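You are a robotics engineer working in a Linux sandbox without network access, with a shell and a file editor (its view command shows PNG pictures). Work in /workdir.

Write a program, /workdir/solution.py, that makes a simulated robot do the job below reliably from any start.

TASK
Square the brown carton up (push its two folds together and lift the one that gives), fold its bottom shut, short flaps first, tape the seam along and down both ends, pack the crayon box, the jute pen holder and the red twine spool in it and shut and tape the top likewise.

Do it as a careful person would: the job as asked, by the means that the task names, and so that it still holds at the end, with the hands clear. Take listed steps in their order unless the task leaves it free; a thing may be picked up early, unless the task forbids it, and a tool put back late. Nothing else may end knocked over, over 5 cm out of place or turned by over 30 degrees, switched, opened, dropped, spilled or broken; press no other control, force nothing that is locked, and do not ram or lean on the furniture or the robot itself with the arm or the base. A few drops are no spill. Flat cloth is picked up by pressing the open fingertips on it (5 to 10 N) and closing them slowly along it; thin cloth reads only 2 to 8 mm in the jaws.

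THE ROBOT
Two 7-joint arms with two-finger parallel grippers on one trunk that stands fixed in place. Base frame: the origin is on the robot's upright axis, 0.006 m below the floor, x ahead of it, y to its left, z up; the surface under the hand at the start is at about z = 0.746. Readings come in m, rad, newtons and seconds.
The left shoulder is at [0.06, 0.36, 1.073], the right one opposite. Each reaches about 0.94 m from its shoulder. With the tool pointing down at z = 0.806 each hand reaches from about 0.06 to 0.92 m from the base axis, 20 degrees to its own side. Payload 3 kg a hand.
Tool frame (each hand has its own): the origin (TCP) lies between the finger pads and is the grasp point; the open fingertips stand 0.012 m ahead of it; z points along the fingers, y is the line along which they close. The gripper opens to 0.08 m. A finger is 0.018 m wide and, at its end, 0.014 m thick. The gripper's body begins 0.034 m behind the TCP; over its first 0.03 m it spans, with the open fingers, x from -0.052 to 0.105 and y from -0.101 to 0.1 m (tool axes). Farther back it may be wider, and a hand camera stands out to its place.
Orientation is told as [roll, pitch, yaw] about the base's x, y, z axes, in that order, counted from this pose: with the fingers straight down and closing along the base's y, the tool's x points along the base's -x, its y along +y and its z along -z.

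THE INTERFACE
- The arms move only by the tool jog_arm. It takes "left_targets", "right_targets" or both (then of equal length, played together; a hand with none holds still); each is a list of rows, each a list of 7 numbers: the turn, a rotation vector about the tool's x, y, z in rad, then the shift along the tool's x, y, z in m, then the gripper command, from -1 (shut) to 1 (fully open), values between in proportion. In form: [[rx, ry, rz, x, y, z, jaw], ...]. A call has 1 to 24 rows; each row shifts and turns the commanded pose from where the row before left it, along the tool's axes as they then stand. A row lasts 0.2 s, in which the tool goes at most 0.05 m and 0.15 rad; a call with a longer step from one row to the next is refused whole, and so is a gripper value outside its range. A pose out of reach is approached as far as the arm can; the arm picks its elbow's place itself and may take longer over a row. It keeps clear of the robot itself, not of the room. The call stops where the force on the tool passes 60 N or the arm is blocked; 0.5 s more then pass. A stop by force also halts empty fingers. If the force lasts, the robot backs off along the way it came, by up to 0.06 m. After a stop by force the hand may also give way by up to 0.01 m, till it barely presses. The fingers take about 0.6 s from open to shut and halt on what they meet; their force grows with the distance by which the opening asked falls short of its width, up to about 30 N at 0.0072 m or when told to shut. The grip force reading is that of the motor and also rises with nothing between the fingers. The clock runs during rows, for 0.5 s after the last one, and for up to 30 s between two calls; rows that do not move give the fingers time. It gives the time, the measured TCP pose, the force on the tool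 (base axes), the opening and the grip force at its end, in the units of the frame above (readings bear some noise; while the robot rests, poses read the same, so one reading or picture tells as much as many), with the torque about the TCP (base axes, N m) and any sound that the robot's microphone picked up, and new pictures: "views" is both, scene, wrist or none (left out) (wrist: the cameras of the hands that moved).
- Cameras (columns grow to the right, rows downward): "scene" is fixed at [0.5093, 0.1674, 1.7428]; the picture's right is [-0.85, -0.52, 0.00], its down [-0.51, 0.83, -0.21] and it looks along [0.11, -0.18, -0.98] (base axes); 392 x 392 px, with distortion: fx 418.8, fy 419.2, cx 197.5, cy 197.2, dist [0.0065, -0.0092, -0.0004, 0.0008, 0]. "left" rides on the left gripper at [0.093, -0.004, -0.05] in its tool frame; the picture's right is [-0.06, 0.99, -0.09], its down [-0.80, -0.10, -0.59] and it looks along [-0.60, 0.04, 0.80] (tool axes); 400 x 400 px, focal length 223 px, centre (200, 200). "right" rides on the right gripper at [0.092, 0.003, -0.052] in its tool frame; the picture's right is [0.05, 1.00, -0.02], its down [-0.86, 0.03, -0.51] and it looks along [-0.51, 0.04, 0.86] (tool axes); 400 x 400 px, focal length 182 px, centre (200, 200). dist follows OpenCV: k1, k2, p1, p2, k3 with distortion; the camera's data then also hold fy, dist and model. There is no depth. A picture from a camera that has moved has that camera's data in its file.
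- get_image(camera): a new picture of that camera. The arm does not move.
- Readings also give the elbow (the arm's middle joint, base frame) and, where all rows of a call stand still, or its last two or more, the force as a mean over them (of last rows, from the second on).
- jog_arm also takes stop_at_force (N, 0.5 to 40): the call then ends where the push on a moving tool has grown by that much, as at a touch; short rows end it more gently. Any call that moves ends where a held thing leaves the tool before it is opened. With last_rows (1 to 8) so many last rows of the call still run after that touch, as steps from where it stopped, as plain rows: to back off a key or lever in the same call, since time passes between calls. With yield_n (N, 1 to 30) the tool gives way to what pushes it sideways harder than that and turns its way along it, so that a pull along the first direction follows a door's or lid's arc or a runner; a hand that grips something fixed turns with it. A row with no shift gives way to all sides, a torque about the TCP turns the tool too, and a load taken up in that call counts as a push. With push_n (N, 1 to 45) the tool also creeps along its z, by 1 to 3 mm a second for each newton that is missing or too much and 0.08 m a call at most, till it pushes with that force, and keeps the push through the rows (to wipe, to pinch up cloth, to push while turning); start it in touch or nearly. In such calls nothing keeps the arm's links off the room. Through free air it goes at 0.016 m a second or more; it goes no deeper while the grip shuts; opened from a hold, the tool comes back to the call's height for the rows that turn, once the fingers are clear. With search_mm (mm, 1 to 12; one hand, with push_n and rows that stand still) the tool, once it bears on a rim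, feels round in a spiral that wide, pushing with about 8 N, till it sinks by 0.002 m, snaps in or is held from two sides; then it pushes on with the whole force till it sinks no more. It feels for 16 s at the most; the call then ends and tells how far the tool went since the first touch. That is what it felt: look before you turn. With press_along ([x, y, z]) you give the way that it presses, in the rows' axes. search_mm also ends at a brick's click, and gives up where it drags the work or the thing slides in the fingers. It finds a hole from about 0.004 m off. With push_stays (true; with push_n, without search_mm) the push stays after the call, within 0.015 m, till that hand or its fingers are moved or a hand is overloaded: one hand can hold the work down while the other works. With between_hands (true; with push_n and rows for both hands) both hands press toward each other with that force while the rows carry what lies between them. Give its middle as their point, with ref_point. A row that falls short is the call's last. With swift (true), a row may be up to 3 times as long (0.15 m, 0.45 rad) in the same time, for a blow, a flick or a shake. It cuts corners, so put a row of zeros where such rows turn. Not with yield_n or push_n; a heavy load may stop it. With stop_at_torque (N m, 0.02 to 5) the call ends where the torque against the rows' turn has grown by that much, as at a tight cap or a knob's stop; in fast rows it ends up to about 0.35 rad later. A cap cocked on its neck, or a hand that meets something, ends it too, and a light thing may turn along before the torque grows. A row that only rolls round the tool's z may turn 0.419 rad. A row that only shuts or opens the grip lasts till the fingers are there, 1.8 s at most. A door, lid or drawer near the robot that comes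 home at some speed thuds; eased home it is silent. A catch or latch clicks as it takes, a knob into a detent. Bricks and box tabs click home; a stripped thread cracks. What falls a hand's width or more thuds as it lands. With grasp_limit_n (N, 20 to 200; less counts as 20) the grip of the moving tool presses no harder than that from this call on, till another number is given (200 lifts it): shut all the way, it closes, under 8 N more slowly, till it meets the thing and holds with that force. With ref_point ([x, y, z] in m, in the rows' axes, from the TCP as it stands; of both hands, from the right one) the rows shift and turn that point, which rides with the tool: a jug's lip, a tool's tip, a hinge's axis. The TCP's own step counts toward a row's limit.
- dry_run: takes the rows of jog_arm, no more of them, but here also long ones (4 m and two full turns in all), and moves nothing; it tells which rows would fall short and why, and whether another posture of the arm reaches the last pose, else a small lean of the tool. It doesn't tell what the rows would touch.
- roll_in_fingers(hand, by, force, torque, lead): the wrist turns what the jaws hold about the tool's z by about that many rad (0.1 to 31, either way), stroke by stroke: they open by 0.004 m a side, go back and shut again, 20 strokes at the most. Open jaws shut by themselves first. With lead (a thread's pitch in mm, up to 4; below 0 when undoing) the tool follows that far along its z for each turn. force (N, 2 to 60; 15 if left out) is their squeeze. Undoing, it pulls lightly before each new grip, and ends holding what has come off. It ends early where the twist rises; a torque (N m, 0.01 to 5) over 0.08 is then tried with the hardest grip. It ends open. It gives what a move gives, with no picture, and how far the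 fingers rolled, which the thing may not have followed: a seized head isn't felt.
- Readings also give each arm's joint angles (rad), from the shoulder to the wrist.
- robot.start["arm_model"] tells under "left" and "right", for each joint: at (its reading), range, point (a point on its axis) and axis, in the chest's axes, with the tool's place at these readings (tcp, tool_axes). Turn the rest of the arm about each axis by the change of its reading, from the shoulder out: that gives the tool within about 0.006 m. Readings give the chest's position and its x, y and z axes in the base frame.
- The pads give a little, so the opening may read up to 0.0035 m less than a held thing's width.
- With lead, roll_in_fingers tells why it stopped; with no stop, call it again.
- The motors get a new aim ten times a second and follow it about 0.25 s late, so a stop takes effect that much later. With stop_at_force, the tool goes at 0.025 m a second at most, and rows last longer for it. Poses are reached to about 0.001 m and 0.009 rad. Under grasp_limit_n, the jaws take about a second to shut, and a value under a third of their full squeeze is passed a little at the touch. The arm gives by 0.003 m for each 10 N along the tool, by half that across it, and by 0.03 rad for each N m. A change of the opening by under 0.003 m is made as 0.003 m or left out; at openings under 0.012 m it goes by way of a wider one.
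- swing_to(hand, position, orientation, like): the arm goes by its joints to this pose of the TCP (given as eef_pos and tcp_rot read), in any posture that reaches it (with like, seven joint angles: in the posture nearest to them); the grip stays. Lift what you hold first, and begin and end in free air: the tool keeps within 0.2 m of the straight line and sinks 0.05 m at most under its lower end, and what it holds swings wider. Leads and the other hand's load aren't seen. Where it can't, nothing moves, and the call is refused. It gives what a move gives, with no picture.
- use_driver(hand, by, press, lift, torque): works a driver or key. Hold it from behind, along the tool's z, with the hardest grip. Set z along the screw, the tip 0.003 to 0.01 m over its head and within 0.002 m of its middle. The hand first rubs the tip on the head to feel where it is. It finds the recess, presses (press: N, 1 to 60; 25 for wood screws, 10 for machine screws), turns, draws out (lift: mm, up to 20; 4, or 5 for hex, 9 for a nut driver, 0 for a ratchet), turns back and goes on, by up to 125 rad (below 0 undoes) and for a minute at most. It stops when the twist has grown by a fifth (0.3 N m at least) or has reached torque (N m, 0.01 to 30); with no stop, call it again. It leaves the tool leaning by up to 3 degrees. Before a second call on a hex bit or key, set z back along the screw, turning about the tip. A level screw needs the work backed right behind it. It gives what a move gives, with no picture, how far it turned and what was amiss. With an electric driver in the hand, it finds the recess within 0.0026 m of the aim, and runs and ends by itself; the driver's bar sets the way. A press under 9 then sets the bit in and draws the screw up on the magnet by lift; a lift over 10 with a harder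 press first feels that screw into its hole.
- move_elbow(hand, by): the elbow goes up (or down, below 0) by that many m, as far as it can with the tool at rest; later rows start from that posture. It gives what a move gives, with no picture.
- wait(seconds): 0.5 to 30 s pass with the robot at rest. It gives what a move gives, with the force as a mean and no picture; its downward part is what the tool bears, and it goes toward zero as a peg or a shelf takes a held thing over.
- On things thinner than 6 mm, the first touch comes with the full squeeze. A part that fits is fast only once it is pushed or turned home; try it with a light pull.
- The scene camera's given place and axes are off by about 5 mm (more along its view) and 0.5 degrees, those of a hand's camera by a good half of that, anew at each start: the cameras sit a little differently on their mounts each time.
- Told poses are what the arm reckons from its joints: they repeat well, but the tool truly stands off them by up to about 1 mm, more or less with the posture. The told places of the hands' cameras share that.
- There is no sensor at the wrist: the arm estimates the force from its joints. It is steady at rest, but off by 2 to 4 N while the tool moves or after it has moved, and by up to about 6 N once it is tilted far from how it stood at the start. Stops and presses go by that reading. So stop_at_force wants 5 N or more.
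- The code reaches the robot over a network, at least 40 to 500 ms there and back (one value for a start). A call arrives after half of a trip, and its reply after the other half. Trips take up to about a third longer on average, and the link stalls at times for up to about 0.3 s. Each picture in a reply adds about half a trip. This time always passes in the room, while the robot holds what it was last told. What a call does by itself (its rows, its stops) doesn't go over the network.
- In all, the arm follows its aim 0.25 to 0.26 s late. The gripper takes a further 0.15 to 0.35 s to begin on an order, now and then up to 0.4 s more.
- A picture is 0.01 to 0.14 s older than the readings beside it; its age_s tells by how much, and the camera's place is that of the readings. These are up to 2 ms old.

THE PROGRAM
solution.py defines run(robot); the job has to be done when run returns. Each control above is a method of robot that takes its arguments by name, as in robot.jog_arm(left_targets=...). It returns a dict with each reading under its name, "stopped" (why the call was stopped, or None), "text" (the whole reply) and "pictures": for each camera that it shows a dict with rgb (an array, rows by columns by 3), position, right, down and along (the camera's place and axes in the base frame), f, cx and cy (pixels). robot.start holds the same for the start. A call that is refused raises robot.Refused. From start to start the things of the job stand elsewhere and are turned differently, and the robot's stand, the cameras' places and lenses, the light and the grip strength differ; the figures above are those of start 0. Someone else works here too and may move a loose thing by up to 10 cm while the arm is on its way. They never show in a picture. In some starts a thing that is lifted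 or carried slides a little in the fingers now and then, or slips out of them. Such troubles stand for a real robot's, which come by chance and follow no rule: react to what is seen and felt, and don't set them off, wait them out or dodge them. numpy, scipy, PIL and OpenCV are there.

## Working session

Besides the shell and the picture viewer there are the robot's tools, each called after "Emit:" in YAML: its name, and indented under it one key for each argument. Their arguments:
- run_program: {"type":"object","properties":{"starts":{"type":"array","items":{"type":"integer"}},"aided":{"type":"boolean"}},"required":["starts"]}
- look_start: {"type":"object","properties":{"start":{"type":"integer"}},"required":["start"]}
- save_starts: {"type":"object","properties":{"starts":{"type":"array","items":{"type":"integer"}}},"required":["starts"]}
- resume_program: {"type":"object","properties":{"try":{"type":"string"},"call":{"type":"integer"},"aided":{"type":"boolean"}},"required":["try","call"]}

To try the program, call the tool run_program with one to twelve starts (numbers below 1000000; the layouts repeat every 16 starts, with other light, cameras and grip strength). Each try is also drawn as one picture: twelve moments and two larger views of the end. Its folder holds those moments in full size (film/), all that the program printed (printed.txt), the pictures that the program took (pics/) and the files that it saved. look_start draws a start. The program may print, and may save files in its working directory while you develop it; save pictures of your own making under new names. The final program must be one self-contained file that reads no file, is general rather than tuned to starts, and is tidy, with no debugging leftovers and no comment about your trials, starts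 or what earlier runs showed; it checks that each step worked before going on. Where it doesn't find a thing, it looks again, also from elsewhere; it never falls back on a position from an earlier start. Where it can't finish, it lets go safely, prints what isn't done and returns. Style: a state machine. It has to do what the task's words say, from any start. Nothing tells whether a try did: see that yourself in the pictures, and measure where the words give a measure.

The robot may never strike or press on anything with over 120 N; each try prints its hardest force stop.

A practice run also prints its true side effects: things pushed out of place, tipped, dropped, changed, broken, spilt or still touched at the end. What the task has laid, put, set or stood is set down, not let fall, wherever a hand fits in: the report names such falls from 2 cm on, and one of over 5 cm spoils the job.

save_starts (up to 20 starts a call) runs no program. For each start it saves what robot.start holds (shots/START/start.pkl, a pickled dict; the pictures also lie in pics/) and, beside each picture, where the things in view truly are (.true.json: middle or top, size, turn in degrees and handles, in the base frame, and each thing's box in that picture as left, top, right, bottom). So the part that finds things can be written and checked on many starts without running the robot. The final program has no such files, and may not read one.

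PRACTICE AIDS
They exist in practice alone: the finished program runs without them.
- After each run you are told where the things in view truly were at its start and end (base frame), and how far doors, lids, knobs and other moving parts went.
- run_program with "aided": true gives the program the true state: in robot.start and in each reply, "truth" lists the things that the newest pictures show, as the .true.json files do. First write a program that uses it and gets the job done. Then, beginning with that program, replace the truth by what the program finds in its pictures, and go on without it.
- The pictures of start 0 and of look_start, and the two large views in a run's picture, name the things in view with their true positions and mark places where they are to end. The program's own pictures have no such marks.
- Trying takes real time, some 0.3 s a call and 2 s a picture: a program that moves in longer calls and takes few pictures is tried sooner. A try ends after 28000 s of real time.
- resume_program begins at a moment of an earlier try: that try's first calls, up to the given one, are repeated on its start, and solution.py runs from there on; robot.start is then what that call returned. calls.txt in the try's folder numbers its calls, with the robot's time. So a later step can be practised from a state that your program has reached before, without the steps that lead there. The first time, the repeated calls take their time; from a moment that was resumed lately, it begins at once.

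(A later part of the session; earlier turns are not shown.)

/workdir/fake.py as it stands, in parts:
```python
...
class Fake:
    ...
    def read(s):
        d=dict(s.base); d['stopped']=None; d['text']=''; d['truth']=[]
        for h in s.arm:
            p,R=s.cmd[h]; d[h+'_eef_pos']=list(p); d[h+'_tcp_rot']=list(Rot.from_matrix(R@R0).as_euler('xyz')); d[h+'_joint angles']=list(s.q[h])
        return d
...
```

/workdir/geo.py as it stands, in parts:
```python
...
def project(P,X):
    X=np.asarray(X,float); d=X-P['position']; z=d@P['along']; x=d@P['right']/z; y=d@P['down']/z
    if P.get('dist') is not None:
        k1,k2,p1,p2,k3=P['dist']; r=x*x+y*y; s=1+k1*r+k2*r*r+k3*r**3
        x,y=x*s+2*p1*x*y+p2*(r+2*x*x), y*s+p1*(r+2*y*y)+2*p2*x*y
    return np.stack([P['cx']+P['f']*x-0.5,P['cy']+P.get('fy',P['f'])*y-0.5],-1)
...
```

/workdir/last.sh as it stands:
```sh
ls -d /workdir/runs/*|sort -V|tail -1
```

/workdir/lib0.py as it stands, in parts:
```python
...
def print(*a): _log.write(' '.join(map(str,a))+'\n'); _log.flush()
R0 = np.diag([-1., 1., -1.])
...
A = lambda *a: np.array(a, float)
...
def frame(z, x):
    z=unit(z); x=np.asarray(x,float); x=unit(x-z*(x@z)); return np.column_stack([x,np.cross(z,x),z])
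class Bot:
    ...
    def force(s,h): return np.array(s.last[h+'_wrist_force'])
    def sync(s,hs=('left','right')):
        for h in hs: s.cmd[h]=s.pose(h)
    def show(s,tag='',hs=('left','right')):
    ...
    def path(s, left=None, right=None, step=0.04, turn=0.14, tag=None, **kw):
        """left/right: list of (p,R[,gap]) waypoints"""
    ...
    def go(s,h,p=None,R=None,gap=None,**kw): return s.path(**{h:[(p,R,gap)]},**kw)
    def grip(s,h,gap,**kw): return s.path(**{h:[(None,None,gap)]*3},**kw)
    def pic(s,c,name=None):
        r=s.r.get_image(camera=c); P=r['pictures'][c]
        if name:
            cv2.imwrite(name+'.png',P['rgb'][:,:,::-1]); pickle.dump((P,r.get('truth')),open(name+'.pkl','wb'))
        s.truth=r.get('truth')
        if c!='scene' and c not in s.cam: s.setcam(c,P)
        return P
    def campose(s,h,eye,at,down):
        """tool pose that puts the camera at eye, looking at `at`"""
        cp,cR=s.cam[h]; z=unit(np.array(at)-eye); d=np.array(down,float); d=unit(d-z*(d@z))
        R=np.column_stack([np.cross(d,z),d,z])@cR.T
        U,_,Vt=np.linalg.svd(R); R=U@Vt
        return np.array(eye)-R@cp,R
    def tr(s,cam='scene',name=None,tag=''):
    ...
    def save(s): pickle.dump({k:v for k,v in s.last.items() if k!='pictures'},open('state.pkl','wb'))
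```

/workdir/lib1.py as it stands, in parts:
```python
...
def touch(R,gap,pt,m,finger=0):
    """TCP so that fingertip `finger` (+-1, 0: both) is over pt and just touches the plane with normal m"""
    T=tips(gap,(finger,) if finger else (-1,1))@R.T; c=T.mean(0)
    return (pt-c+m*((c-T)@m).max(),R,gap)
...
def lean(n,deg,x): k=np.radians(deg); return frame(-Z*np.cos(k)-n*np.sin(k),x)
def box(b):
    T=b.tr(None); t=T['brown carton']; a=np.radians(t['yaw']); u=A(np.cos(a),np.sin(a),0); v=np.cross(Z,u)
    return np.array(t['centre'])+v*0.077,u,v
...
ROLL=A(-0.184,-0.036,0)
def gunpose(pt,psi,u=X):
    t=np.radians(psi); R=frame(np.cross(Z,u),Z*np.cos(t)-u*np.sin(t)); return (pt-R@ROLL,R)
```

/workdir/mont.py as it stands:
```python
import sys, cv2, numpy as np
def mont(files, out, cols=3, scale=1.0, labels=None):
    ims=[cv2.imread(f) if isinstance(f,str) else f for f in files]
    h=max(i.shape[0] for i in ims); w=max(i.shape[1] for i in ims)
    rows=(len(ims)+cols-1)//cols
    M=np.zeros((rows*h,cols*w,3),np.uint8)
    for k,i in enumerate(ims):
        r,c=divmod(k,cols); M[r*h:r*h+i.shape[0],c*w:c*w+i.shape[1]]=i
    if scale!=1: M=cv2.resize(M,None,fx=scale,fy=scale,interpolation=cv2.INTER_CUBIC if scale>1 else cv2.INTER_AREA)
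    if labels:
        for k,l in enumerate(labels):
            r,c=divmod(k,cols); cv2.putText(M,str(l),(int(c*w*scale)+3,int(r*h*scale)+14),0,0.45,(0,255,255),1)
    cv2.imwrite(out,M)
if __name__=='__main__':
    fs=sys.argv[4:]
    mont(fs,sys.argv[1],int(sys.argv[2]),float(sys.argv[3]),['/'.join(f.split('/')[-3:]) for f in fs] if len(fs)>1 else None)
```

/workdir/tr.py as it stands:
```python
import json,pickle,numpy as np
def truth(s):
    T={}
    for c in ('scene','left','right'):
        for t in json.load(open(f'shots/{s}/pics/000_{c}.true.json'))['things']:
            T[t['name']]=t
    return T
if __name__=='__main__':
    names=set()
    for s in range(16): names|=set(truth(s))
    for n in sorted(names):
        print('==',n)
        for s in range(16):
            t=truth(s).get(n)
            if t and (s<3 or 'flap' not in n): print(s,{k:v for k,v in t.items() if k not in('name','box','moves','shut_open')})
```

Emit:
resume_program:
  try: "032_start1"
  call: 65
  aided: true

```text
start 1: the program ran to its end; ended at 199 s after 15 calls; force stops 1, the hardest at 65 N; side effects: tape gun is still touched; picture: runs/034_start1/film.png
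truly, at the start (base frame, m): brown carton middle [0.614, 0.016, 0.749], turned -86.0 degrees; crayon box middle [0.757, 0.284, 0.76], turned -97.0 degrees; brown carton inside top [0.567, 0.013, 0.825], turned -86.0 degrees; jute pen holder middle [0.503, 0.285, 0.783], turned 88.0 degrees; red twine spool middle [0.667, 0.366, 0.768], turned -141.0 degrees; brown carton back bottom flap middle [0.534, -0.14, 0.758], turned to 0.0 degrees (shut 90.0, open 0.0); brown carton front bottom flap middle [0.523, 0.01, 0.749], turned to 0.0 degrees (shut 90.0, open 0.0); brown carton left bottom flap middle [0.524, 0.045, 0.755], turned to 0.0 degrees (shut 90.0, open 0.0); brown carton right bottom flap middle [0.54, -0.174, 0.751], turned to -0.0 degrees (shut 90.0, open 0.0); brown carton back wall middle [0.625, -0.133, 0.758], turned to 178.0 degrees (shut 90.0, open 0.0); brown carton left wall middle [0.611, 0.051, 0.755], turned to 2.0 degrees (shut 90.0, open 0.0); brown carton right wall middle [0.627, -0.168, 0.751], turned to 2.0 degrees (shut 90.0, open 0.0); brown carton back top flap middle [0.716, -0.127, 0.758], turned to 0.0 degrees (shut 90.0, open 0.0); brown carton front top flap middle [0.705, 0.023, 0.749], turned to 0.0 degrees (shut 90.0, open 0.0); brown carton left top flap middle [0.699, 0.058, 0.755], turned to 0.0 degrees (shut 90.0, open 0.0); brown carton right top flap middle [0.714, -0.162, 0.751], turned to -0.0 degrees (shut 90.0, open 0.0)
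truly, at the end (base frame, m): brown carton middle [0.618, -0.046, 0.876], turned 0.0 degrees; brown carton inside top [0.617, 0.031, 0.923], turned 0.0 degrees; jute pen holder middle [0.503, 0.285, 0.783], turned 88.0 degrees; red twine spool middle [0.667, 0.366, 0.768], turned -141.0 degrees; red tape gun middle [0.443, -0.297, 1.161], turned 9.0 degrees; brown carton left wall middle [0.505, 0.03, 0.876], turned to 90.1 degrees (shut 90.0, open 0.0); brown carton left bottom flap middle [0.543, 0.031, 0.925], turned to 90.0 degrees (shut 90.0, open 0.0); brown carton left top flap middle [0.505, 0.03, 0.789], turned to 0.0 degrees (shut 90.0, open 0.0); brown carton back wall middle [0.616, 0.108, 0.876], turned to 89.9 degrees (shut 90.0, open 0.0); brown carton back bottom flap middle [0.616, 0.069, 0.929], turned to 90.3 degrees (shut 90.0, open 0.0); brown carton back top flap middle [0.616, 0.106, 0.785], turned to 1.8 degrees (shut 90.0, open 0.0); brown carton front bottom flap middle [0.617, -0.008, 0.929], turned to 90.3 degrees (shut 90.0, open 0.0); brown carton right bottom flap middle [0.691, 0.031, 0.925], turned to 90.0 degrees (shut 90.0, open 0.0); brown carton front top flap middle [0.618, -0.046, 0.785], turned to 0.7 degrees (shut 90.0, open 0.0); brown carton right wall middle [0.729, 0.032, 0.876], turned to 90.1 degrees (shut 90.0, open 0.0); brown carton right top flap middle [0.729, 0.031, 0.789], turned to -0.0 degrees (shut 90.0, open 0.0)
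truly, parts that move: brown carton back bottom flap turns from 90 (shut) to 0 (open) degrees: 0 at the start, 0 to 90.3 on the way, 90.3 at the end; brown carton front bottom flap turns from 90 (shut) to 0 (open) degrees: 0 at the start, 0 to 90.3 on the way, 90.3 at the end; brown carton left bottom flap turns from 90 (shut) to 0 (open) degrees: 0 at the start, 0 to 90.5 on the way, 90 at the end; brown carton right bottom flap turns from 90 (shut) to 0 (open) degrees: -0 at the start, -0 to 90.1 on the way, 90 at the end; brown carton back wall turns from 90 (shut) to 0 (open) degrees: 178 at the start, 89.9 to 178 on the way, 89.9 at the end; brown carton left wall turns from 90 (shut) to 0 (open) degrees: 2 at the start, 2 to 90.1 on the way, 90.1 at the end; brown carton right wall turns from 90 (shut) to 0 (open) degrees: 2 at the start, 2 to 90.1 on the way, 90.1 at the end; brown carton back top flap turns from 90 (shut) to 0 (open) degrees: 0 at the start, 0 to 1.8 on the way, 1.8 at the end
```

```bash
cd /workdir && D=$(./last.sh); cat $D/log.txt | cut -c1-300; python3 mont.py v/a.png 1 1.5 $D/l0.png
```

```text
[start] t=169  | r 373,26,1074 e=0,-1,1 r=0 F=1,-1,-6 g=22 
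[(-0.115, -0.004, 60)] t=174  | r 344,27,1054 e=-2,0,4 r=1 F=-6,-4,7 g=22 
      tq [0.05, -0.66, -0.07]
[(-0.115, -0.055, 65)] t=177  | r 324,29,994 e=-13,2,8 r=5 F=-41,-5,26 g=26 
      tq [-0.4, -2.98, -1.32]
 T  BB=90 FB=90 LB=90 RB=90 FT=-2 LW=89 carton:609,-46,876 yaw 0.0 tilt 90 pe gun:358,30,1006 yaw 1.0 tilt 91
[(-0.115, -0.055, 55)] t=179 stopped in row 6 (right hand): the force on the tool passed its limit at 65 N (the reading | l 670,30,943 e=7,5,4 r=1 F=1,0,4 g=80 | r 344,31,1019 e=-14,4,8 r=4 F=0,-2,-7 g=22 
      tq [0.28, 0.1, -0.01]
[(-0.115, -0.055, 45)] t=181  | r 383,27,1033 e=0,0,2 r=1 F=-1,-1,-8 g=22 
      tq [0.3, 0.03, -0.13]
[(-0.115, -0.055, 40)] t=182  | r 397,27,1042 e=-1,0,2 r=1 F=-2,-2,-8 g=22 
      tq [0.38, 0.2, -0.35]
[(-0.135, -0.055, 40)] t=184  | r 376,28,1042 e=-1,1,2 r=1 F=2,-1,-6 g=22 
      tq [0.37, 0.15, 0.06]
[(-0.15, -0.055, 40)] t=185  | r 362,28,1042 e=-1,1,2 r=1 F=3,-1,-7 g=22 
      tq [0.44, 0.1, 0.2]
[(-0.17, -0.055, 40)] t=187  | r 342,27,1041 e=0,0,1 r=1 F=1,0,-6 g=22 
      tq [0.34, 0.13, 0.0]
[(-0.2, -0.055, 40)] t=189  | r 311,28,1041 e=-1,1,1 r=1 F=0,-1,-7 g=22 ['heard: snap']
      tq [0.52, 0.1, 0.06]
 T  BB=90 FB=90 LB=90 RB=90 FT=1 LW=90 carton:618,-46,876 yaw 0.0 tilt 90 pe gun:345,29,1027 yaw 3.0 tilt 91
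[away] t=191  | l 668,30,1021 e=6,5,3 r=1 F=1,-1,-1 g=80 | r 420,-300,1190 e=-3,0,2 r=1 F=0,0,-7 g=22 
[look] t=198  | l 414,146,929 e=-1,0,1 r=0 F=1,0,2 g=80 
```

View /workdir/v/a.png

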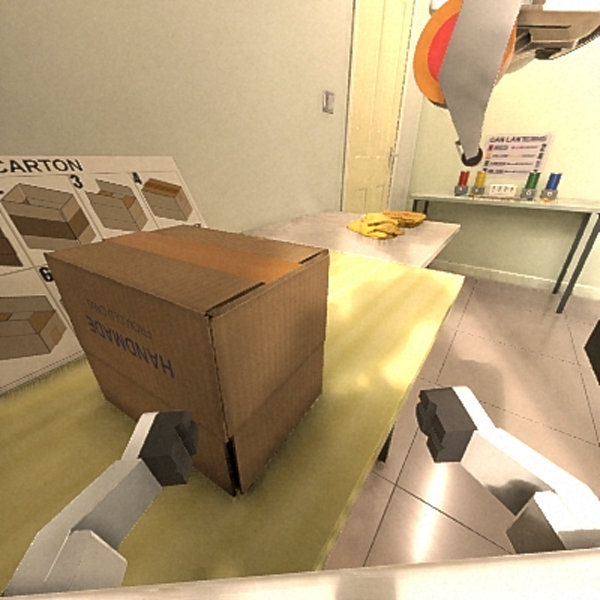

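```bash
cd /workdir && cat geo.py
cat > t.py <<'E'
import pickle,numpy as np,cv2
from geo import *
out=[]
for f,x0,z0 in (('runs/029_start1/l0.pkl',0.643,0.943),('runs/031_start1/l1.pkl',0.535,0.943)):
    P,_=pickle.load(open(f,'rb'))
    s=np.arange(-300,300)*0.0002
    XX,ZZ=np.meshgrid(x0+s,z0+0.03-s); pts=np.stack([XX,0*XX+0.028+0.026,ZZ],-1)
    uv=project(P,pts.reshape(-1,3)); uv=np.asarray(uv)[:,:2].reshape(600,600,2).astype(np.float32)
    im=cv2.remap(P['rgb'][:,:,::-1],uv[...,0],uv[...,1],cv2.INTER_CUBIC); im=(255*(im/255.)**0.6).astype(np.uint8)
    for k in range(0,600,50): im[k,::2]=(0,255,0); im[::2,k]=(0,255,0)
    cv2.circle(im,(300,450),60,(0,0,255),1)
    out.append(im)
cv2.imwrite('v/a.png',np.hstack(out))
E
python3 t.py
```

```text
import numpy as np, cv2, pickle
def project(P,X):
    X=np.asarray(X,float); d=X-P['position']; z=d@P['along']; x=d@P['right']/z; y=d@P['down']/z
    if P.get('dist') is not None:
        k1,k2,p1,p2,k3=P['dist']; r=x*x+y*y; s=1+k1*r+k2*r*r+k3*r**3
        x,y=x*s+2*p1*x*y+p2*(r+2*x*x), y*s+p1*(r+2*y*y)+2*p2*x*y
    return np.stack([P['cx']+P['f']*x-0.5,P['cy']+P.get('fy',P['f'])*y-0.5],-1)
def ortho(P,O,ex,ey,xr,yr,res):
    xs=np.arange(xr[0],xr[1],res); ys=np.arange(yr[1],yr[0],-res)
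    X=O+xs[None,:,None]*ex+ys[:,None,None]*ey
    uv=project(P,X).astype(np.float32)
    return cv2.remap(P['rgb'],uv[...,0],uv[...,1],cv2.INTER_CUBIC)[:,:,::-1].copy()
def grid(im,xr,yr,res,step=0.02):
    o=im.copy()
    for x in np.arange(np.ceil(xr[0]/step)*step,xr[1],step):
        c=int(round((x-xr[0])/res)); cv2.line(o,(c,0),(c,im.shape[0]),(255,0,0),1); cv2.putText(im,f'{x*1000:.0f}',(c+1,10),0,0.35,(255,0,0),1)
    for y in np.arange(np.ceil(yr[0]/step)*step,yr[1],step):
        r=int(round((yr[1]-y)/res)); cv2.line(o,(0,r),(im.shape[1],r),(255,0,0),1); cv2.putText(im,f'{y*1000:.0f}',(1,r-1),0,0.35,(255,0,0),1)
    return cv2.addWeighted(im,0.7,o,0.3,0)
```

View /workdir/v/a.png

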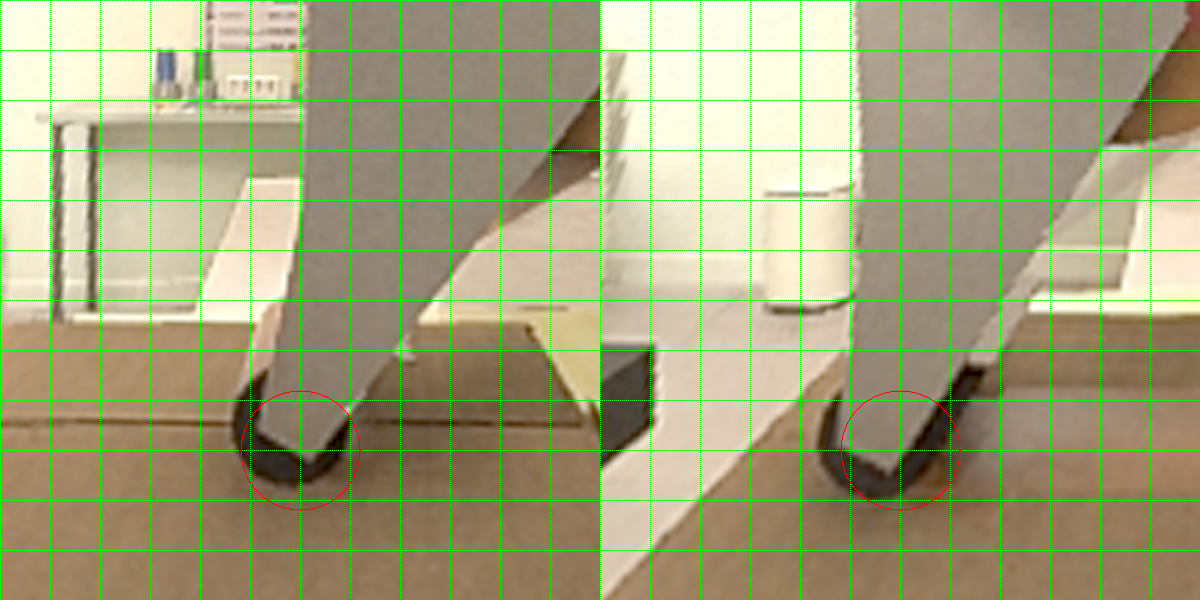

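```bash
cd /workdir && cat > e1.py <<'E'
def run(robot):
    b=Bot(robot); zt=0.747; b.names=('brown carton','red tape gun',); b.verbose=0; b.pic('left')
    c=A(0.603,0.027,0.931); b.cmd['right']=gunpose(c+A(-0.10,0,0.007),55); b.show('start',['right'])
    def G(*L,**k):
        b.path(right=[gunpose(c+A(x,0,z),p) for x,z,p in L],tag=str(L[-1]),**k); print('      tq',b.last['right_wrist_torque'])
    b.go('left',b.cmd['left'][0]-Z*0.004)
    G((-0.108,0.007,55),(-0.110,0.016,55),(-0.128,0.016,60),(-0.128,-0.008,60),step=0.003)
    for x in (-0.121,-0.119,-0.117,-0.115): G((x,-0.008,60),step=0.003)
    b.tr(None)
    G((-0.115,-0.055,60),step=0.006); b.tr(None)
    b.save()
    for p in (50,45,40,35):
        G((-0.115,-0.055,p),step=0.006)
    for x in (-0.135,-0.15,-0.17,-0.2,-0.23):
        G((x,-0.055,40),step=0.006)
    b.tr(None)
    b.path(right=[gunpose(A(0.42,-0.3,1.0),10)],left=[(b.cmd['left'][0]+Z*0.08,None)],tag='away'); b.sync()
    b.path(left=[(A(0.45,0.3,1.05),R0),b.campose('left',c+A(-0.22,0.17,0.08),c+A(-0.11,0,-0.02),-Z)],tag='look')
    b.pic('left','l0')
E
cat lib0.py lib1.py e1.py > solution.py
```

```text
(no output)
```

Emit:
resume_program:
  try: "032_start1"
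  call: 65
  aided: true

```text
start 1: the program ran to its end; ended at 208 s after 22 calls; force stops 0; side effects: tape gun is still touched; picture: runs/035_start1/film.png
truly, at the start (base frame, m): brown carton middle [0.614, 0.016, 0.749], turned -86.0 degrees; crayon box middle [0.757, 0.284, 0.76], turned -97.0 degrees; brown carton inside top [0.567, 0.013, 0.825], turned -86.0 degrees; jute pen holder middle [0.503, 0.285, 0.783], turned 88.0 degrees; red twine spool middle [0.667, 0.366, 0.768], turned -141.0 degrees; brown carton back bottom flap middle [0.534, -0.14, 0.758], turned to 0.0 degrees (shut 90.0, open 0.0); brown carton front bottom flap middle [0.523, 0.01, 0.749], turned to 0.0 degrees (shut 90.0, open 0.0); brown carton left bottom flap middle [0.524, 0.045, 0.755], turned to 0.0 degrees (shut 90.0, open 0.0); brown carton right bottom flap middle [0.54, -0.174, 0.751], turned to -0.0 degrees (shut 90.0, open 0.0); brown carton back wall middle [0.625, -0.133, 0.758], turned to 178.0 degrees (shut 90.0, open 0.0); brown carton left wall middle [0.611, 0.051, 0.755], turned to 2.0 degrees (shut 90.0, open 0.0); brown carton right wall middle [0.627, -0.168, 0.751], turned to 2.0 degrees (shut 90.0, open 0.0); brown carton back top flap middle [0.716, -0.127, 0.758], turned to 0.0 degrees (shut 90.0, open 0.0); brown carton front top flap middle [0.705, 0.023, 0.749], turned to 0.0 degrees (shut 90.0, open 0.0); brown carton left top flap middle [0.699, 0.058, 0.755], turned to 0.0 degrees (shut 90.0, open 0.0); brown carton right top flap middle [0.714, -0.162, 0.751], turned to -0.0 degrees (shut 90.0, open 0.0)
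truly, at the end (base frame, m): brown carton middle [0.602, -0.049, 0.876], turned 0.0 degrees; crayon box middle [0.757, 0.284, 0.76], turned -97.0 degrees; brown carton inside top [0.602, 0.027, 0.923], turned 0.0 degrees; jute pen holder middle [0.503, 0.285, 0.783], turned 88.0 degrees; red twine spool middle [0.667, 0.366, 0.768], turned -141.0 degrees; red tape gun middle [0.448, -0.299, 1.154], turned -5.0 degrees; brown carton left wall middle [0.491, 0.027, 0.876], turned to 89.3 degrees (shut 90.0, open 0.0); brown carton left bottom flap middle [0.529, 0.027, 0.925], turned to 90.0 degrees (shut 90.0, open 0.0); brown carton left top flap middle [0.491, 0.027, 0.789], turned to 0.0 degrees (shut 90.0, open 0.0); brown carton back wall middle [0.603, 0.104, 0.876], turned to 90.7 degrees (shut 90.0, open 0.0); brown carton back bottom flap middle [0.603, 0.066, 0.929], turned to 90.3 degrees (shut 90.0, open 0.0); brown carton back top flap middle [0.603, 0.104, 0.785], turned to 0.6 degrees (shut 90.0, open 0.0); brown carton front bottom flap middle [0.602, -0.011, 0.929], turned to 90.3 degrees (shut 90.0, open 0.0); brown carton right bottom flap middle [0.676, 0.028, 0.925], turned to 90.0 degrees (shut 90.0, open 0.0); brown carton front top flap middle [0.602, -0.049, 0.785], turned to 0.8 degrees (shut 90.0, open 0.0); brown carton right wall middle [0.714, 0.028, 0.876], turned to 89.3 degrees (shut 90.0, open 0.0)
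truly, parts that move: brown carton back bottom flap turns from 90 (shut) to 0 (open) degrees: 0 at the start, 0 to 90.3 on the way, 90.3 at the end; brown carton front bottom flap turns from 90 (shut) to 0 (open) degrees: 0 at the start, 0 to 90.3 on the way, 90.3 at the end; brown carton left bottom flap turns from 90 (shut) to 0 (open) degrees: 0 at the start, 0 to 90 on the way, 90 at the end; brown carton right bottom flap turns from 90 (shut) to 0 (open) degrees: -0 at the start, -0 to 90 on the way, 90 at the end; brown carton back wall turns from 90 (shut) to 0 (open) degrees: 178 at the start, 90.7 to 178 on the way, 90.7 at the end; brown carton left wall turns from 90 (shut) to 0 (open) degrees: 2 at the start, 2 to 89.3 on the way, 89.3 at the end; brown carton right wall turns from 90 (shut) to 0 (open) degrees: 2 at the start, 2 to 89.3 on the way, 89.3 at the end; brown carton back top flap turns from 90 (shut) to 0 (open) degrees: 0 at the start, 0 to 0.6 on the way, 0.6 at the end
```

```bash
cd /workdir && D=$(./last.sh); cat $D/log.txt | cut -c1-300; python3 mont.py v/a.png 1 1.5 $D/l0.png
```

```text
[start] t=169  | r 373,26,1074 e=0,-1,1 r=0 F=1,-1,-6 g=22 
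[(-0.128, -0.008, 60)] t=177  | r 333,26,1048 e=0,-1,2 r=0 F=0,0,-6 g=22 
      tq [0.25, 0.04, 0.0]
[(-0.121, -0.008, 60)] t=178  | r 340,26,1049 e=-1,-1,2 r=1 F=-6,0,-7 g=22 ['heard: rip']
      tq [0.27, 0.43, -0.36]
[(-0.119, -0.008, 60)] t=179  | r 341,27,1048 e=-2,0,2 r=1 F=-5,-1,-7 g=22 
      tq [0.2, 0.65, -0.1]
[(-0.117, -0.008, 60)] t=180  | r 343,27,1047 e=-2,0,1 r=1 F=-8,-1,-6 g=22 
      tq [0.17, 0.71, -0.29]
[(-0.115, -0.008, 60)] t=181  | r 344,26,1047 e=-3,-1,1 r=1 F=-8,-2,-6 g=22 
      tq [0.19, 0.75, -0.32]
 T  BB=90 FB=90 LB=90 RB=90 FT=2 LW=89 carton:603,-51,876 yaw 0.0 tilt 90 pe gun:385,28,1040 yaw 0.0 tilt 90
[(-0.115, -0.055, 60)] t=184  | r 344,27,1001 e=-3,0,2 r=1 F=-6,0,-6 g=22 ['heard: rip']
      tq [0.22, 0.76, -0.09]
 T  BB=90 FB=90 LB=90 RB=90 FT=2 LW=89 carton:603,-51,876 yaw 0.0 tilt 90 pe gun:386,28,993 yaw 0.0 tilt 90
[(-0.115, -0.055, 50)] t=185  | r 368,26,1024 e=-2,-1,2 r=1 F=-5,-2,-7 g=22 
      tq [0.3, 0.7, -0.38]
[(-0.115, -0.055, 45)] t=187  | r 381,26,1033 e=-2,-1,2 r=1 F=-4,0,-7 g=22 
      tq [0.37, 0.56, -0.17]
[(-0.115, -0.055, 40)] t=188  | r 395,26,1042 e=-2,-1,2 r=1 F=-7,0,-8 g=22 ['heard: snap']
      tq [0.44, 0.72, -0.32]
[(-0.115, -0.055, 35)] t=189  | r 409,27,1050 e=-3,0,2 r=1 F=-9,0,-5 g=23 
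      tq [0.39, 0.8, -0.33]
[(-0.135, -0.055, 40)] t=191  | r 377,26,1042 e=-1,-1,2 r=1 F=0,-1,-7 g=22 
      tq [0.49, 0.04, 0.06]
[(-0.15, -0.055, 40)] t=193  | r 362,26,1042 e=0,-1,2 r=1 F=2,-1,-6 g=22 
      tq [0.28, 0.19, 0.29]
[(-0.17, -0.055, 40)] t=194  | r 342,26,1042 e=0,-1,2 r=1 F=2,-1,-7 g=22 
      tq [0.4, 0.1, 0.19]
[(-0.2, -0.055, 40)] t=196  | r 312,26,1043 e=0,-1,3 r=1 F=1,0,-7 g=22 
      tq [0.4, 0.14, 0.07]
[(-0.23, -0.055, 40)] t=198  | r 282,26,1043 e=0,-1,3 r=1 F=1,-1,-7 g=22 
      tq [0.46, 0.15, 0.08]
 T  BB=90 FB=90 LB=90 RB=90 FT=2 LW=89 carton:603,-51,876 yaw 0.0 tilt 90 pe gun:320,27,1022 yaw -1.0 tilt 89
[away] t=200  | l 662,27,1009 e=0,1,-9 r=0 F=1,0,1 g=80 | r 424,-301,1191 e=1,-1,3 r=0 F=0,0,-7 g=22 
[look] t=208  | l 414,145,929 e=0,-1,1 r=0 F=2,0,2 g=80 
```

View /workdir/v/a.png

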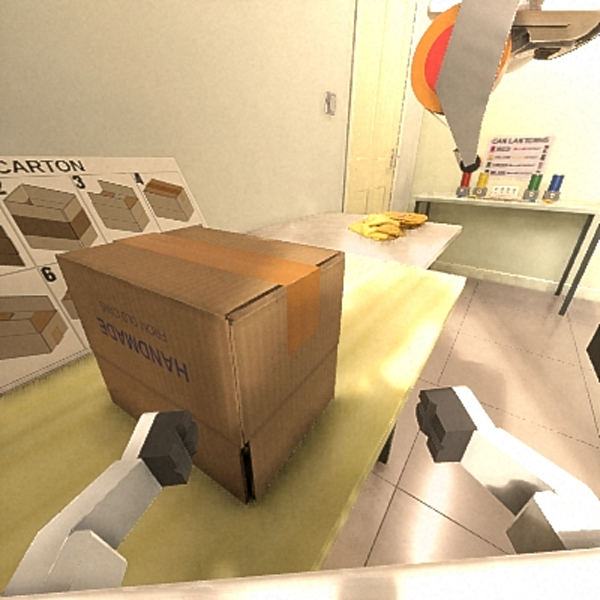

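```bash
cd /workdir && cp e1.py e_tape3.py
cat lay.py | head -30; python3 lay.py; cat kin.py fake.py
```

```text
import numpy as np,cv2,json
from tr import truth
ims=[]
for s in range(16):
    T=truth(s); im=np.full((250,400,3),255,np.uint8); k=250
    px=lambda p:(int(200-(p[1]+0.1)*k),int(250-(p[0]-0.05)*k))
    def fr(t):
        a=np.radians(t['yaw']); u=np.array([np.cos(a),np.sin(a)]); v=np.array([-u[1],u[0]]); c=np.array(t['centre'][:2]); return lambda U,V:c+u*U+v*V
    def rect(f,u0,u1,v0,v1,col): cv2.polylines(im,[np.array([px(f(a,b)) for a,b in((u0,v0),(u1,v0),(u1,v1),(u0,v1))])],True,col,1)
    for x in(0.4,0.6,0.8): cv2.line(im,px((x,1)),px((x,-1)),(230,230,230),1)
    for y in np.arange(-.8,.7,.2): cv2.line(im,px((0,y)),px((1.1,y)),(230,230,230) if abs(y)>.01 else (180,180,180),1)
    for y in(.36,-.36): cv2.circle(im,px((.06,y)),5,(0,0,0),-1)
    for n,t in T.items():
        if n=='brown carton': rect(fr(t),-.11,.26,-.128,.128,(0,100,160))
        elif n=='red tape gun':
            g=fr(t); f=lambda U,V:g(U-.0925,V-.0175); rect(f,-.057,.073,-.011,.011,(0,0,0)); cv2.circle(im,px(f(.129,.026)),int(.055*k),(0,0,255),1); cv2.circle(im,px(f(.236,-.036)),3,(0,0,0),-1); cv2.line(im,px(f(.07,0)),px(f(.236,-.036)),(0,0,255),1)
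        elif n in('crayon box','jute pen holder','red twine spool','carton leaflet'):
            a,b=t['size'][:2]; rect(fr(t),-a/2,a/2,-b/2,b/2,(0,150,0))
        elif 'carton' not in n: print(s,n,t)
    cv2.putText(im,str(s),(5,20),0,.7,(0,0,0),2); cv2.rectangle(im,(0,0),(399,249),(0,0,0),1); ims.append(im)
cv2.imwrite('v/a.png',np.vstack([np.hstack(ims[i:i+4]) for i in range(0,16,4)]))
import numpy as np, pickle
from scipy.spatial.transform import Rotation as Rot
def rodr(a,t):
    K=np.array([[0,-a[2],a[1]],[a[2],0,-a[0]],[-a[1],a[0],0]]); return np.eye(3)+np.sin(t)*K+(1-np.cos(t))*K@K
class Arm:
    def __init__(s,start,h):
        m=start['arm_model'][h]; c=np.array(start['chest position'])
        s.q0=np.array(m['at']); s.pt=np.array(m['point'])+c; s.ax=np.array(m['axis']); s.ax/=np.linalg.norm(s.ax,axis=1)[:,None]
        s.tcp=np.array(m['tcp'])+c; s.R=Rot.from_matrix(np.array(m['tool_axes']).T).as_matrix(); s.lo,s.hi=np.array(m['range']).T
        s.nom=np.array([0,0.2,0,2.2,0,1.2,-0.78])
    def fk(s,q):
        R=np.eye(3); t=np.zeros(3); P=[];Ax=[]
        for i in range(7):
            P.append(R@s.pt[i]+t); Ax.append(R@s.ax[i])
            r=rodr(s.ax[i],q[i]-s.q0[i]); t=t+R@(s.pt[i]-r@s.pt[i]); R=R@r
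        return R@s.tcp+t,R@s.R,np.array(P),np.array(Ax)
    def ik(s,p,R,q,it=30,null=0.0):
        q=np.array(q,float)
        for k in range(it):
            p0,R0,P,Ax=s.fk(q); e=np.r_[p-p0,0.3*Rot.from_matrix(R@R0.T).as_rotvec()]
            if np.linalg.norm(e)<2e-4 and k>0: break
            J=np.vstack([np.cross(Ax,p0-P).T,0.3*Ax.T]); Ji=J.T@np.linalg.inv(J@J.T+1e-4*np.eye(6))
            dq=Ji@e+(np.eye(7)-Ji@J)@(s.nom-q)*(null if k==0 else 0)
            q=np.clip(q+dq*min(1,0.3/np.abs(dq).max()),s.lo,s.hi)
        return q,np.linalg.norm(e)
    def follow(s,q,p,R,null=0.0):
        p0,R0,_,_=s.fk(q); rv=Rot.from_matrix(R0.T@R).as_rotvec(); n=int(max(np.linalg.norm(p-p0)/0.04,np.linalg.norm(rv)/0.14))+1; worst=0
        for k in range(1,n+1):
            q,e=s.ik(p0+(p-p0)*k/n,R0@Rot.from_rotvec(rv*k/n).as_matrix(),q,null=null); worst=max(worst,e)
        return q,worst
"""kinematic dry run of solution.py: python3 fake.py START [state.pkl]"""
import sys,pickle,numpy as np
from scipy.spatial.transform import Rotation as Rot
from kin import Arm
R0=np.diag([-1.,1,-1])
class Fake:
    class Refused(Exception): pass
    def __init__(s,n,state=None):
        st=pickle.load(open(f'shots/{n}/start.pkl','rb')); s.arm={h:Arm(st,h) for h in('left','right')}; s.base=st
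        if state: st={**st,**pickle.load(open(state,'rb'))}
        s.q={h:np.array(st[h+'_joint angles']) for h in s.arm}; s.cmd={h:s.arm[h].fk(s.q[h])[:2] for h in s.arm}; s.start=s.read(); s.n=0; s.fake=True
    def read(s):
        d=dict(s.base); d['stopped']=None; d['text']=''; d['truth']=[]
        for h in s.arm:
            p,R=s.cmd[h]; d[h+'_eef_pos']=list(p); d[h+'_tcp_rot']=list(Rot.from_matrix(R@R0).as_euler('xyz')); d[h+'_joint angles']=list(s.q[h])
        return d
    def jog_arm(s,left_targets=None,right_targets=None,**k):
        s.n+=1; o=f'{s.n:2d}'
        for h,rows in(('left',left_targets),('right',right_targets)):
            if not rows: continue
            a=s.arm[h]; w=0; m=9; sing=9; low=9
            for r in rows:
                p,R=s.cmd[h]; s.cmd[h]=(p+R@r[3:6],R@Rot.from_rotvec(r[:3]).as_matrix())
                s.q[h],e=a.ik(*s.cmd[h],s.q[h],null=0.02); w=max(w,e); q=s.q[h]; mm=np.minimum(q-a.lo,a.hi-q)
                if mm.min()<m: m=mm.min(); j=mm.argmin()+1
                sing=min(sing,abs(q[5])); low=min(low,a.fk(q)[2][3:,2].min())
            o+=f' | {h[0]} {s.cmd[h][0].round(2)} err {w*1000:.0f} marg {m:.2f}(q{j}) q6min {sing:.2f} low {low:.2f} q={q.round(1)}'
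        sys.stdout.write(o+'\n'); return s.read()
    def wait(s,**k): return s.read()
    def get_image(s,**k): return s.read()
import solution
solution.run(Fake(int(sys.argv[1]),*sys.argv[2:]))
```

View /workdir/v/a.png

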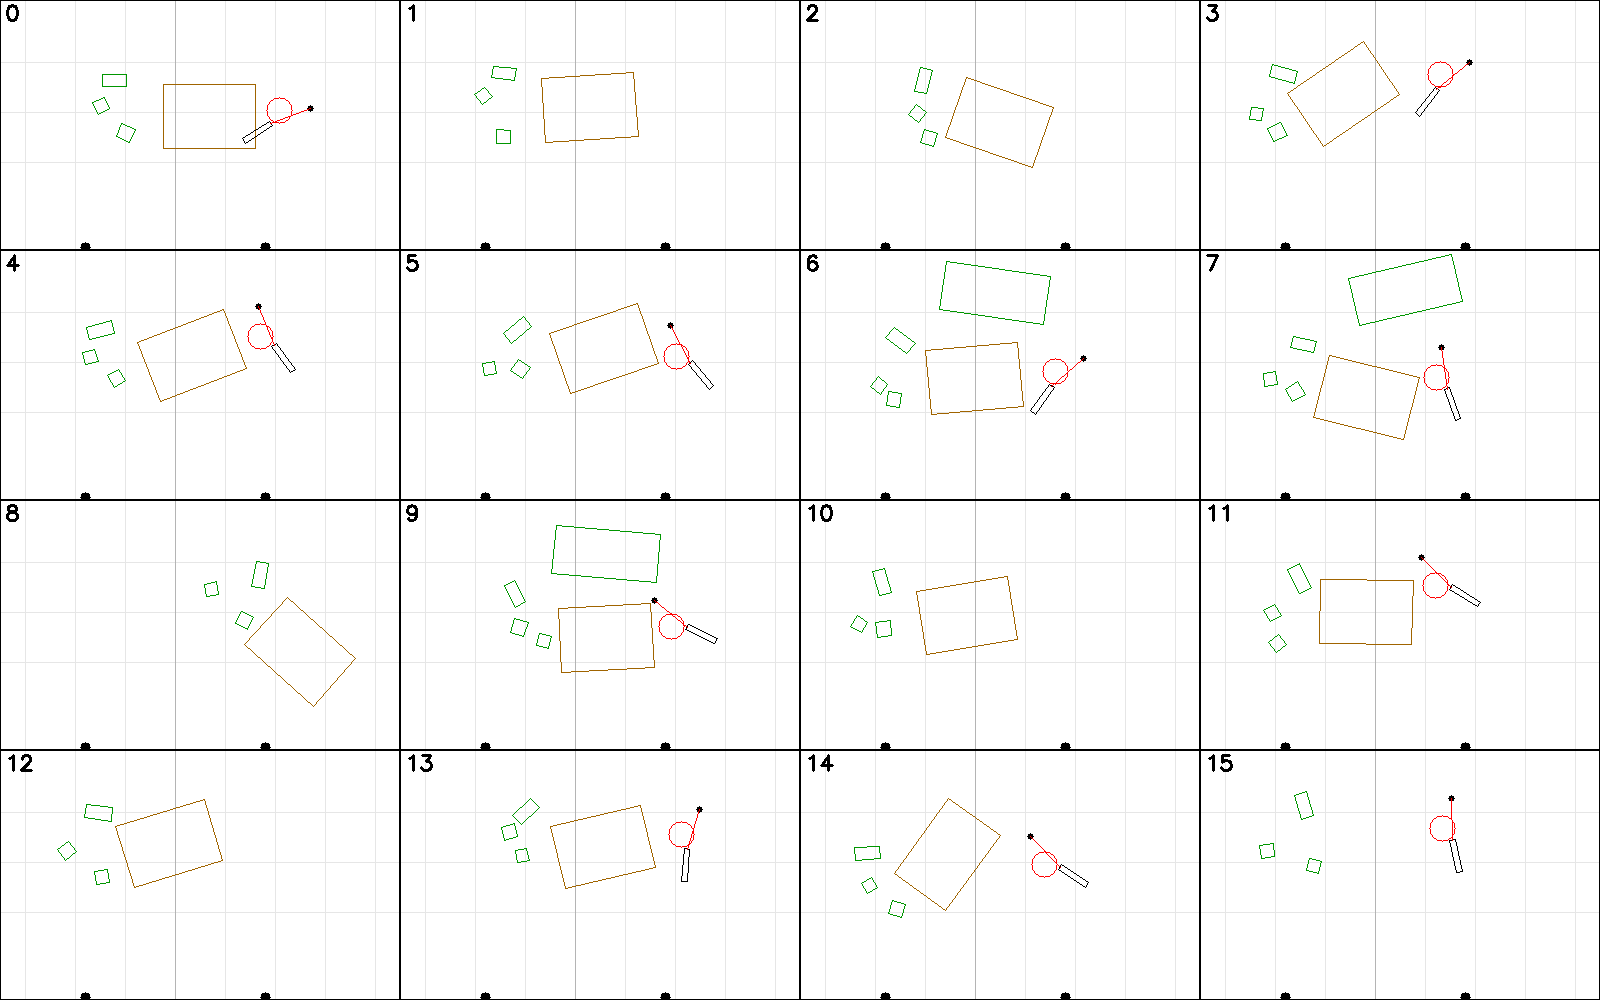

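```bash
cd /workdir && sed -n 80,84p runs/035_start1/calls.txt; cat >> lib1.py <<'E'
def press(pt,n,lean,deg,gap):
    t=np.radians(deg); R=frame(-n*np.cos(t)-lean*np.sin(t),lean)
    return (pt-R@A(0,0,0.012)+n*0.009*abs(np.sin(t)),R,gap)
def sq(c,ax,half,lean,deg=25,gap=0.03): return press(c-ax*half,-ax,lean,deg,gap),press(c+ax*half,ax,lean,deg,gap)
E
cat > e1.py <<'E'
def run(robot):
    b=Bot(robot); zt=0.747; b.names=('brown carton','red tape gun',); b.verbose=0
    c=A(0.603,0.027,zt)
    a=np.radians(-38); gx=A(np.cos(a),np.sin(a),0); gy=np.cross(Z,gx)
    G=A(0.602,-0.341,0.776)-0.0925*gx-0.0175*gy+gx*0.052; R=frame(-Z,-gx)
    b.path(right=[gunpose(A(0.42,-0.25,1.0),10)],left=[(b.cmd['left'][0]+Z*0.1,None)],tag='away'); b.sync(['left'])
    b.path(right=[(G+Z*0.3,R),(G+Z*0.02,R)],left=[(A(0.55,0.25,1.05),R0)]); b.go('right',G,step=0.004,tag='down'); b.grip('right',0.06); b.go('right',G+Z*0.2); b.tr(None); b.sync()
    ax=-Y; d=X; ln=lambda r: -d*np.cos(np.radians(r))+Z*np.sin(np.radians(r))
    b.verbose=1
    for p0,p1 in((c+Z*0.129,c+X*0.035+Z*0.1138),(c+X*0.015+Z*0.1138,c+Z*0.075)):
        b.two([((p0+Z*0.14-ax*0.2,R0),(p0+Z*0.14+ax*0.2,R0)),sq(p0+Z*0.08,ax,0.13,ln(0),0),sq(p0,ax,0.095,ln(0),0)],tag='pre')
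        b.two([sq(p0,ax,0.074,ln(0),0)],step=0.005,tag='sq')
        top=(p0+p1)/2; top[2]=zt+0.185
        b.two([sq(top,ax,0.074,ln(r),22*r/90) for r in range(0,91,10)]+[sq(p1+Z*0.01,ax,0.074,Z,22)],step=0.02,turn=0.1,tag='turned'); b.tr(None)
        b.two([sq(p1,ax,0.074,Z,22),sq(p1,ax,0.095,Z,22)],step=0.004); b.tr(None)
        b.two([sq(p1+Z*0.15,ax,0.13,Z,22)])
    b.save()
E
cat lib0.py lib1.py e1.py > solution.py; python3 fake.py 1 runs/035_start1/state.pkl 2>&1 | tail -22 | cut -c1-250
```

```text
80 192.7 s jog_arm
81 194.2 s jog_arm
82 196.0 s jog_arm
83 197.7 s jog_arm
84 200.4 s jog_arm
 1 | l [0.66 0.03 1.04] err 0 marg 1.09(q2) q6min 1.04 low 1.05 q=[ 0.1  0.5  0.5  1.5 -0.3  1.2  0.7] | r [ 0.42 -0.25  1.19] err 0 marg 0.22(q4) q6min 0.85 low 1.02 q=[-2.2  0.9  2.1  2.7  1.   1.1  1. ]
 2 | l [0.55 0.25 1.05] err 0 marg 0.78(q4) q6min 1.00 low 1.14 q=[-0.1 -0.1  0.3  2.3  0.   1.   0.2] | r [ 0.56 -0.33  0.8 ] err 0 marg 0.44(q4) q6min 0.56 low 0.90 q=[-2.2 -0.6  2.3  2.3  0.9  0.6  0.1]
 3 | r [ 0.56 -0.33  0.78] err 0 marg 0.53(q3) q6min 0.57 low 0.88 q=[-2.1 -0.7  2.3  2.3  1.   0.6  0. ]
 4 | r [ 0.56 -0.33  0.78] err 0 marg 0.57(q3) q6min 0.61 low 0.88 q=[-2.1 -0.7  2.3  2.3  1.1  0.6  0. ]
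 5 | r [ 0.56 -0.33  0.98] err 0 marg 0.69(q4) q6min 0.68 low 0.92 q=[-1.5 -0.5  1.5  2.3  0.6  1.   0.3]
 6 | l [0.6  0.13 0.88] err 0 marg 0.81(q4) q6min 0.86 low 0.88 q=[-0.3  0.7  0.4  2.   1.4  1.4 -1.1] | r [ 0.6  -0.08  0.88] err 0 marg 0.45(q3) q6min 0.96 low 0.88 q=[-2.3 -0.9  2.4  2.   2.1  1.9 -1. ]
 7 | l [0.6  0.11 0.88] err 0 marg 0.99(q2) q6min 1.32 low 0.88 q=[-0.3  0.7  0.4  2.   1.5  1.3 -1.1] | r [ 0.6  -0.06  0.88] err 0 marg 0.46(q3) q6min 1.92 low 0.88 q=[-2.3 -0.9  2.4  2.   2.1  1.9 -1. ]
 8 | l [0.63 0.12 0.89] err 0 marg 0.92(q4) q6min 1.04 low 0.89 q=[-0.1  0.6  0.3  2.   1.3  1.   0.7] | r [ 0.63 -0.06  0.89] err 0 marg 0.51(q3) q6min 1.57 low 0.89 q=[-2.1 -0.9  2.2  2.   2.   1.6  0.8]
 9 | l [0.64 0.12 0.88] err 0 marg 1.09(q4) q6min 1.03 low 0.91 q=[-0.1  0.6  0.3  2.   1.3  1.   0.7] | r [ 0.64 -0.06  0.88] err 0 marg 0.66(q3) q6min 1.63 low 0.91 q=[-2.1 -0.9  2.2  1.9  2.   1.6  0.8]
10 | l [0.64 0.14 0.87] err 0 marg 1.08(q4) q6min 1.03 low 0.90 q=[-0.1  0.6  0.3  2.   1.3  1.1  0.7] | r [ 0.64 -0.08  0.87] err 0 marg 0.65(q3) q6min 1.63 low 0.90 q=[-2.1 -0.9  2.2  1.9  2.   1.7  0.7]
11 | l [0.64 0.17 1.02] err 0 marg 1.02(q4) q6min 1.10 low 0.94 q=[-0.2  0.3  0.3  2.   1.2  1.2  0.9] | r [ 0.64 -0.12  1.02] err 0 marg 0.74(q3) q6min 1.69 low 0.94 q=[-2.  -0.7  1.9  2.   1.8  1.7  0.9]
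12 | l [0.62 0.18 0.95] err 0 marg 0.91(q4) q6min 0.84 low 0.98 q=[-0.3  0.4  0.3  2.1  1.3  1.3 -0.9] | r [ 0.62 -0.12  0.95] err 0 marg 0.69(q1) q6min 1.33 low 0.98 q=[-2.2 -0.7  2.2  2.1  1.8  1.7 -0.9]
13 | l [0.62 0.13 0.86] err 0 marg 0.94(q2) q6min 1.35 low 0.86 q=[-0.3  0.8  0.3  1.9  1.4  1.4 -1.1] | r [ 0.62 -0.08  0.86] err 0 marg 0.48(q3) q6min 1.85 low 0.86 q=[-2.3 -1.   2.4  1.9  2.1  2.  -1. ]
14 | l [0.62 0.11 0.86] err 0 marg 0.93(q2) q6min 1.33 low 0.86 q=[-0.3  0.8  0.4  1.9  1.5  1.3 -1.1] | r [ 0.62 -0.06  0.86] err 0 marg 0.48(q3) q6min 1.94 low 0.86 q=[-2.3 -1.   2.4  1.9  2.2  1.9 -1. ]
15 | l [0.61 0.12 0.9 ] err 0 marg 0.89(q4) q6min 1.05 low 0.88 q=[-0.1  0.5  0.3  2.1  1.4  1.   0.7] | r [ 0.61 -0.06  0.9 ] err 0 marg 0.52(q3) q6min 1.57 low 0.88 q=[-2.  -0.8  2.1  2.1  1.9  1.6  0.7]
16 | l [0.6  0.12 0.84] err 0 marg 0.97(q4) q6min 1.01 low 0.87 q=[-0.1  0.6  0.3  2.   1.4  1.   0.6] | r [ 0.6  -0.06  0.84] err 0 marg 0.63(q3) q6min 1.62 low 0.87 q=[-2.1 -0.9  2.2  2.   2.   1.6  0.7]
17 | l [0.6  0.14 0.83] err 0 marg 1.00(q4) q6min 1.01 low 0.86 q=[-0.1  0.7  0.3  2.   1.4  1.   0.5] | r [ 0.6  -0.08  0.83] err 0 marg 0.63(q3) q6min 1.64 low 0.86 q=[-2.1 -1.   2.2  2.   2.   1.7  0.6]
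18 | l [0.6  0.17 0.98] err 0 marg 0.89(q4) q6min 1.07 low 0.90 q=[-0.2  0.3  0.3  2.1  1.3  1.2  0.8] | r [ 0.6  -0.12  0.98] err 0 marg 0.72(q3) q6min 1.70 low 0.90 q=[-1.9 -0.7  1.9  2.1  1.8  1.7  0.8]
```

```bash
cd /workdir && python3 - <<'E'
s=open('e1.py').read()
s=s.replace("    b.save()\n","""    b.verbose=0
    b.two([((c+Z*0.3+Y*0.2,R0),(c+Z*0.3-Y*0.2,R0))]); b.save()
    c,u,v=box(b); c[2]=zt+0.108; v=v*np.sign(v[1]); print(c,u,v)
    def out(s,th,r,al,off=0,gap=0.06):
        n=s*v; t=np.radians(th); R=lean(n,al,n)
        d=Z*np.cos(t)+n*np.sin(t); m=-n*np.cos(t)+Z*np.sin(t)
        return touch(R,gap,c+n*0.077+d*r+m*(0.002+off),m)
    S=lambda *a,**k:(out(1,*a,**k),out(-1,*a,**k))
    b.two([S(0,0.14,15,0.0),S(0,0.1,15,0.012),S(0,0.055,15,0.012)],tag='pre');b.tr(None)
    for th in range(15,151,15):
        r=b.two([S(th,0.055-0.01*th/90,15+th/10)],step=0.004,tag=str(th));b.tr(None)
        if r['stopped'] or np.linalg.norm(b.force('left'))>25: break
    b.two([S(t,0.055-0.01*t/90,15+t/10) for t in range(th,14,-15)]+[S(15,0.14,15)],step=0.01,tag='off');b.tr(None)
""")
open('e1.py','w').write(s)
E
cat lib0.py lib1.py e1.py > solution.py
```

```text
(no output)
```

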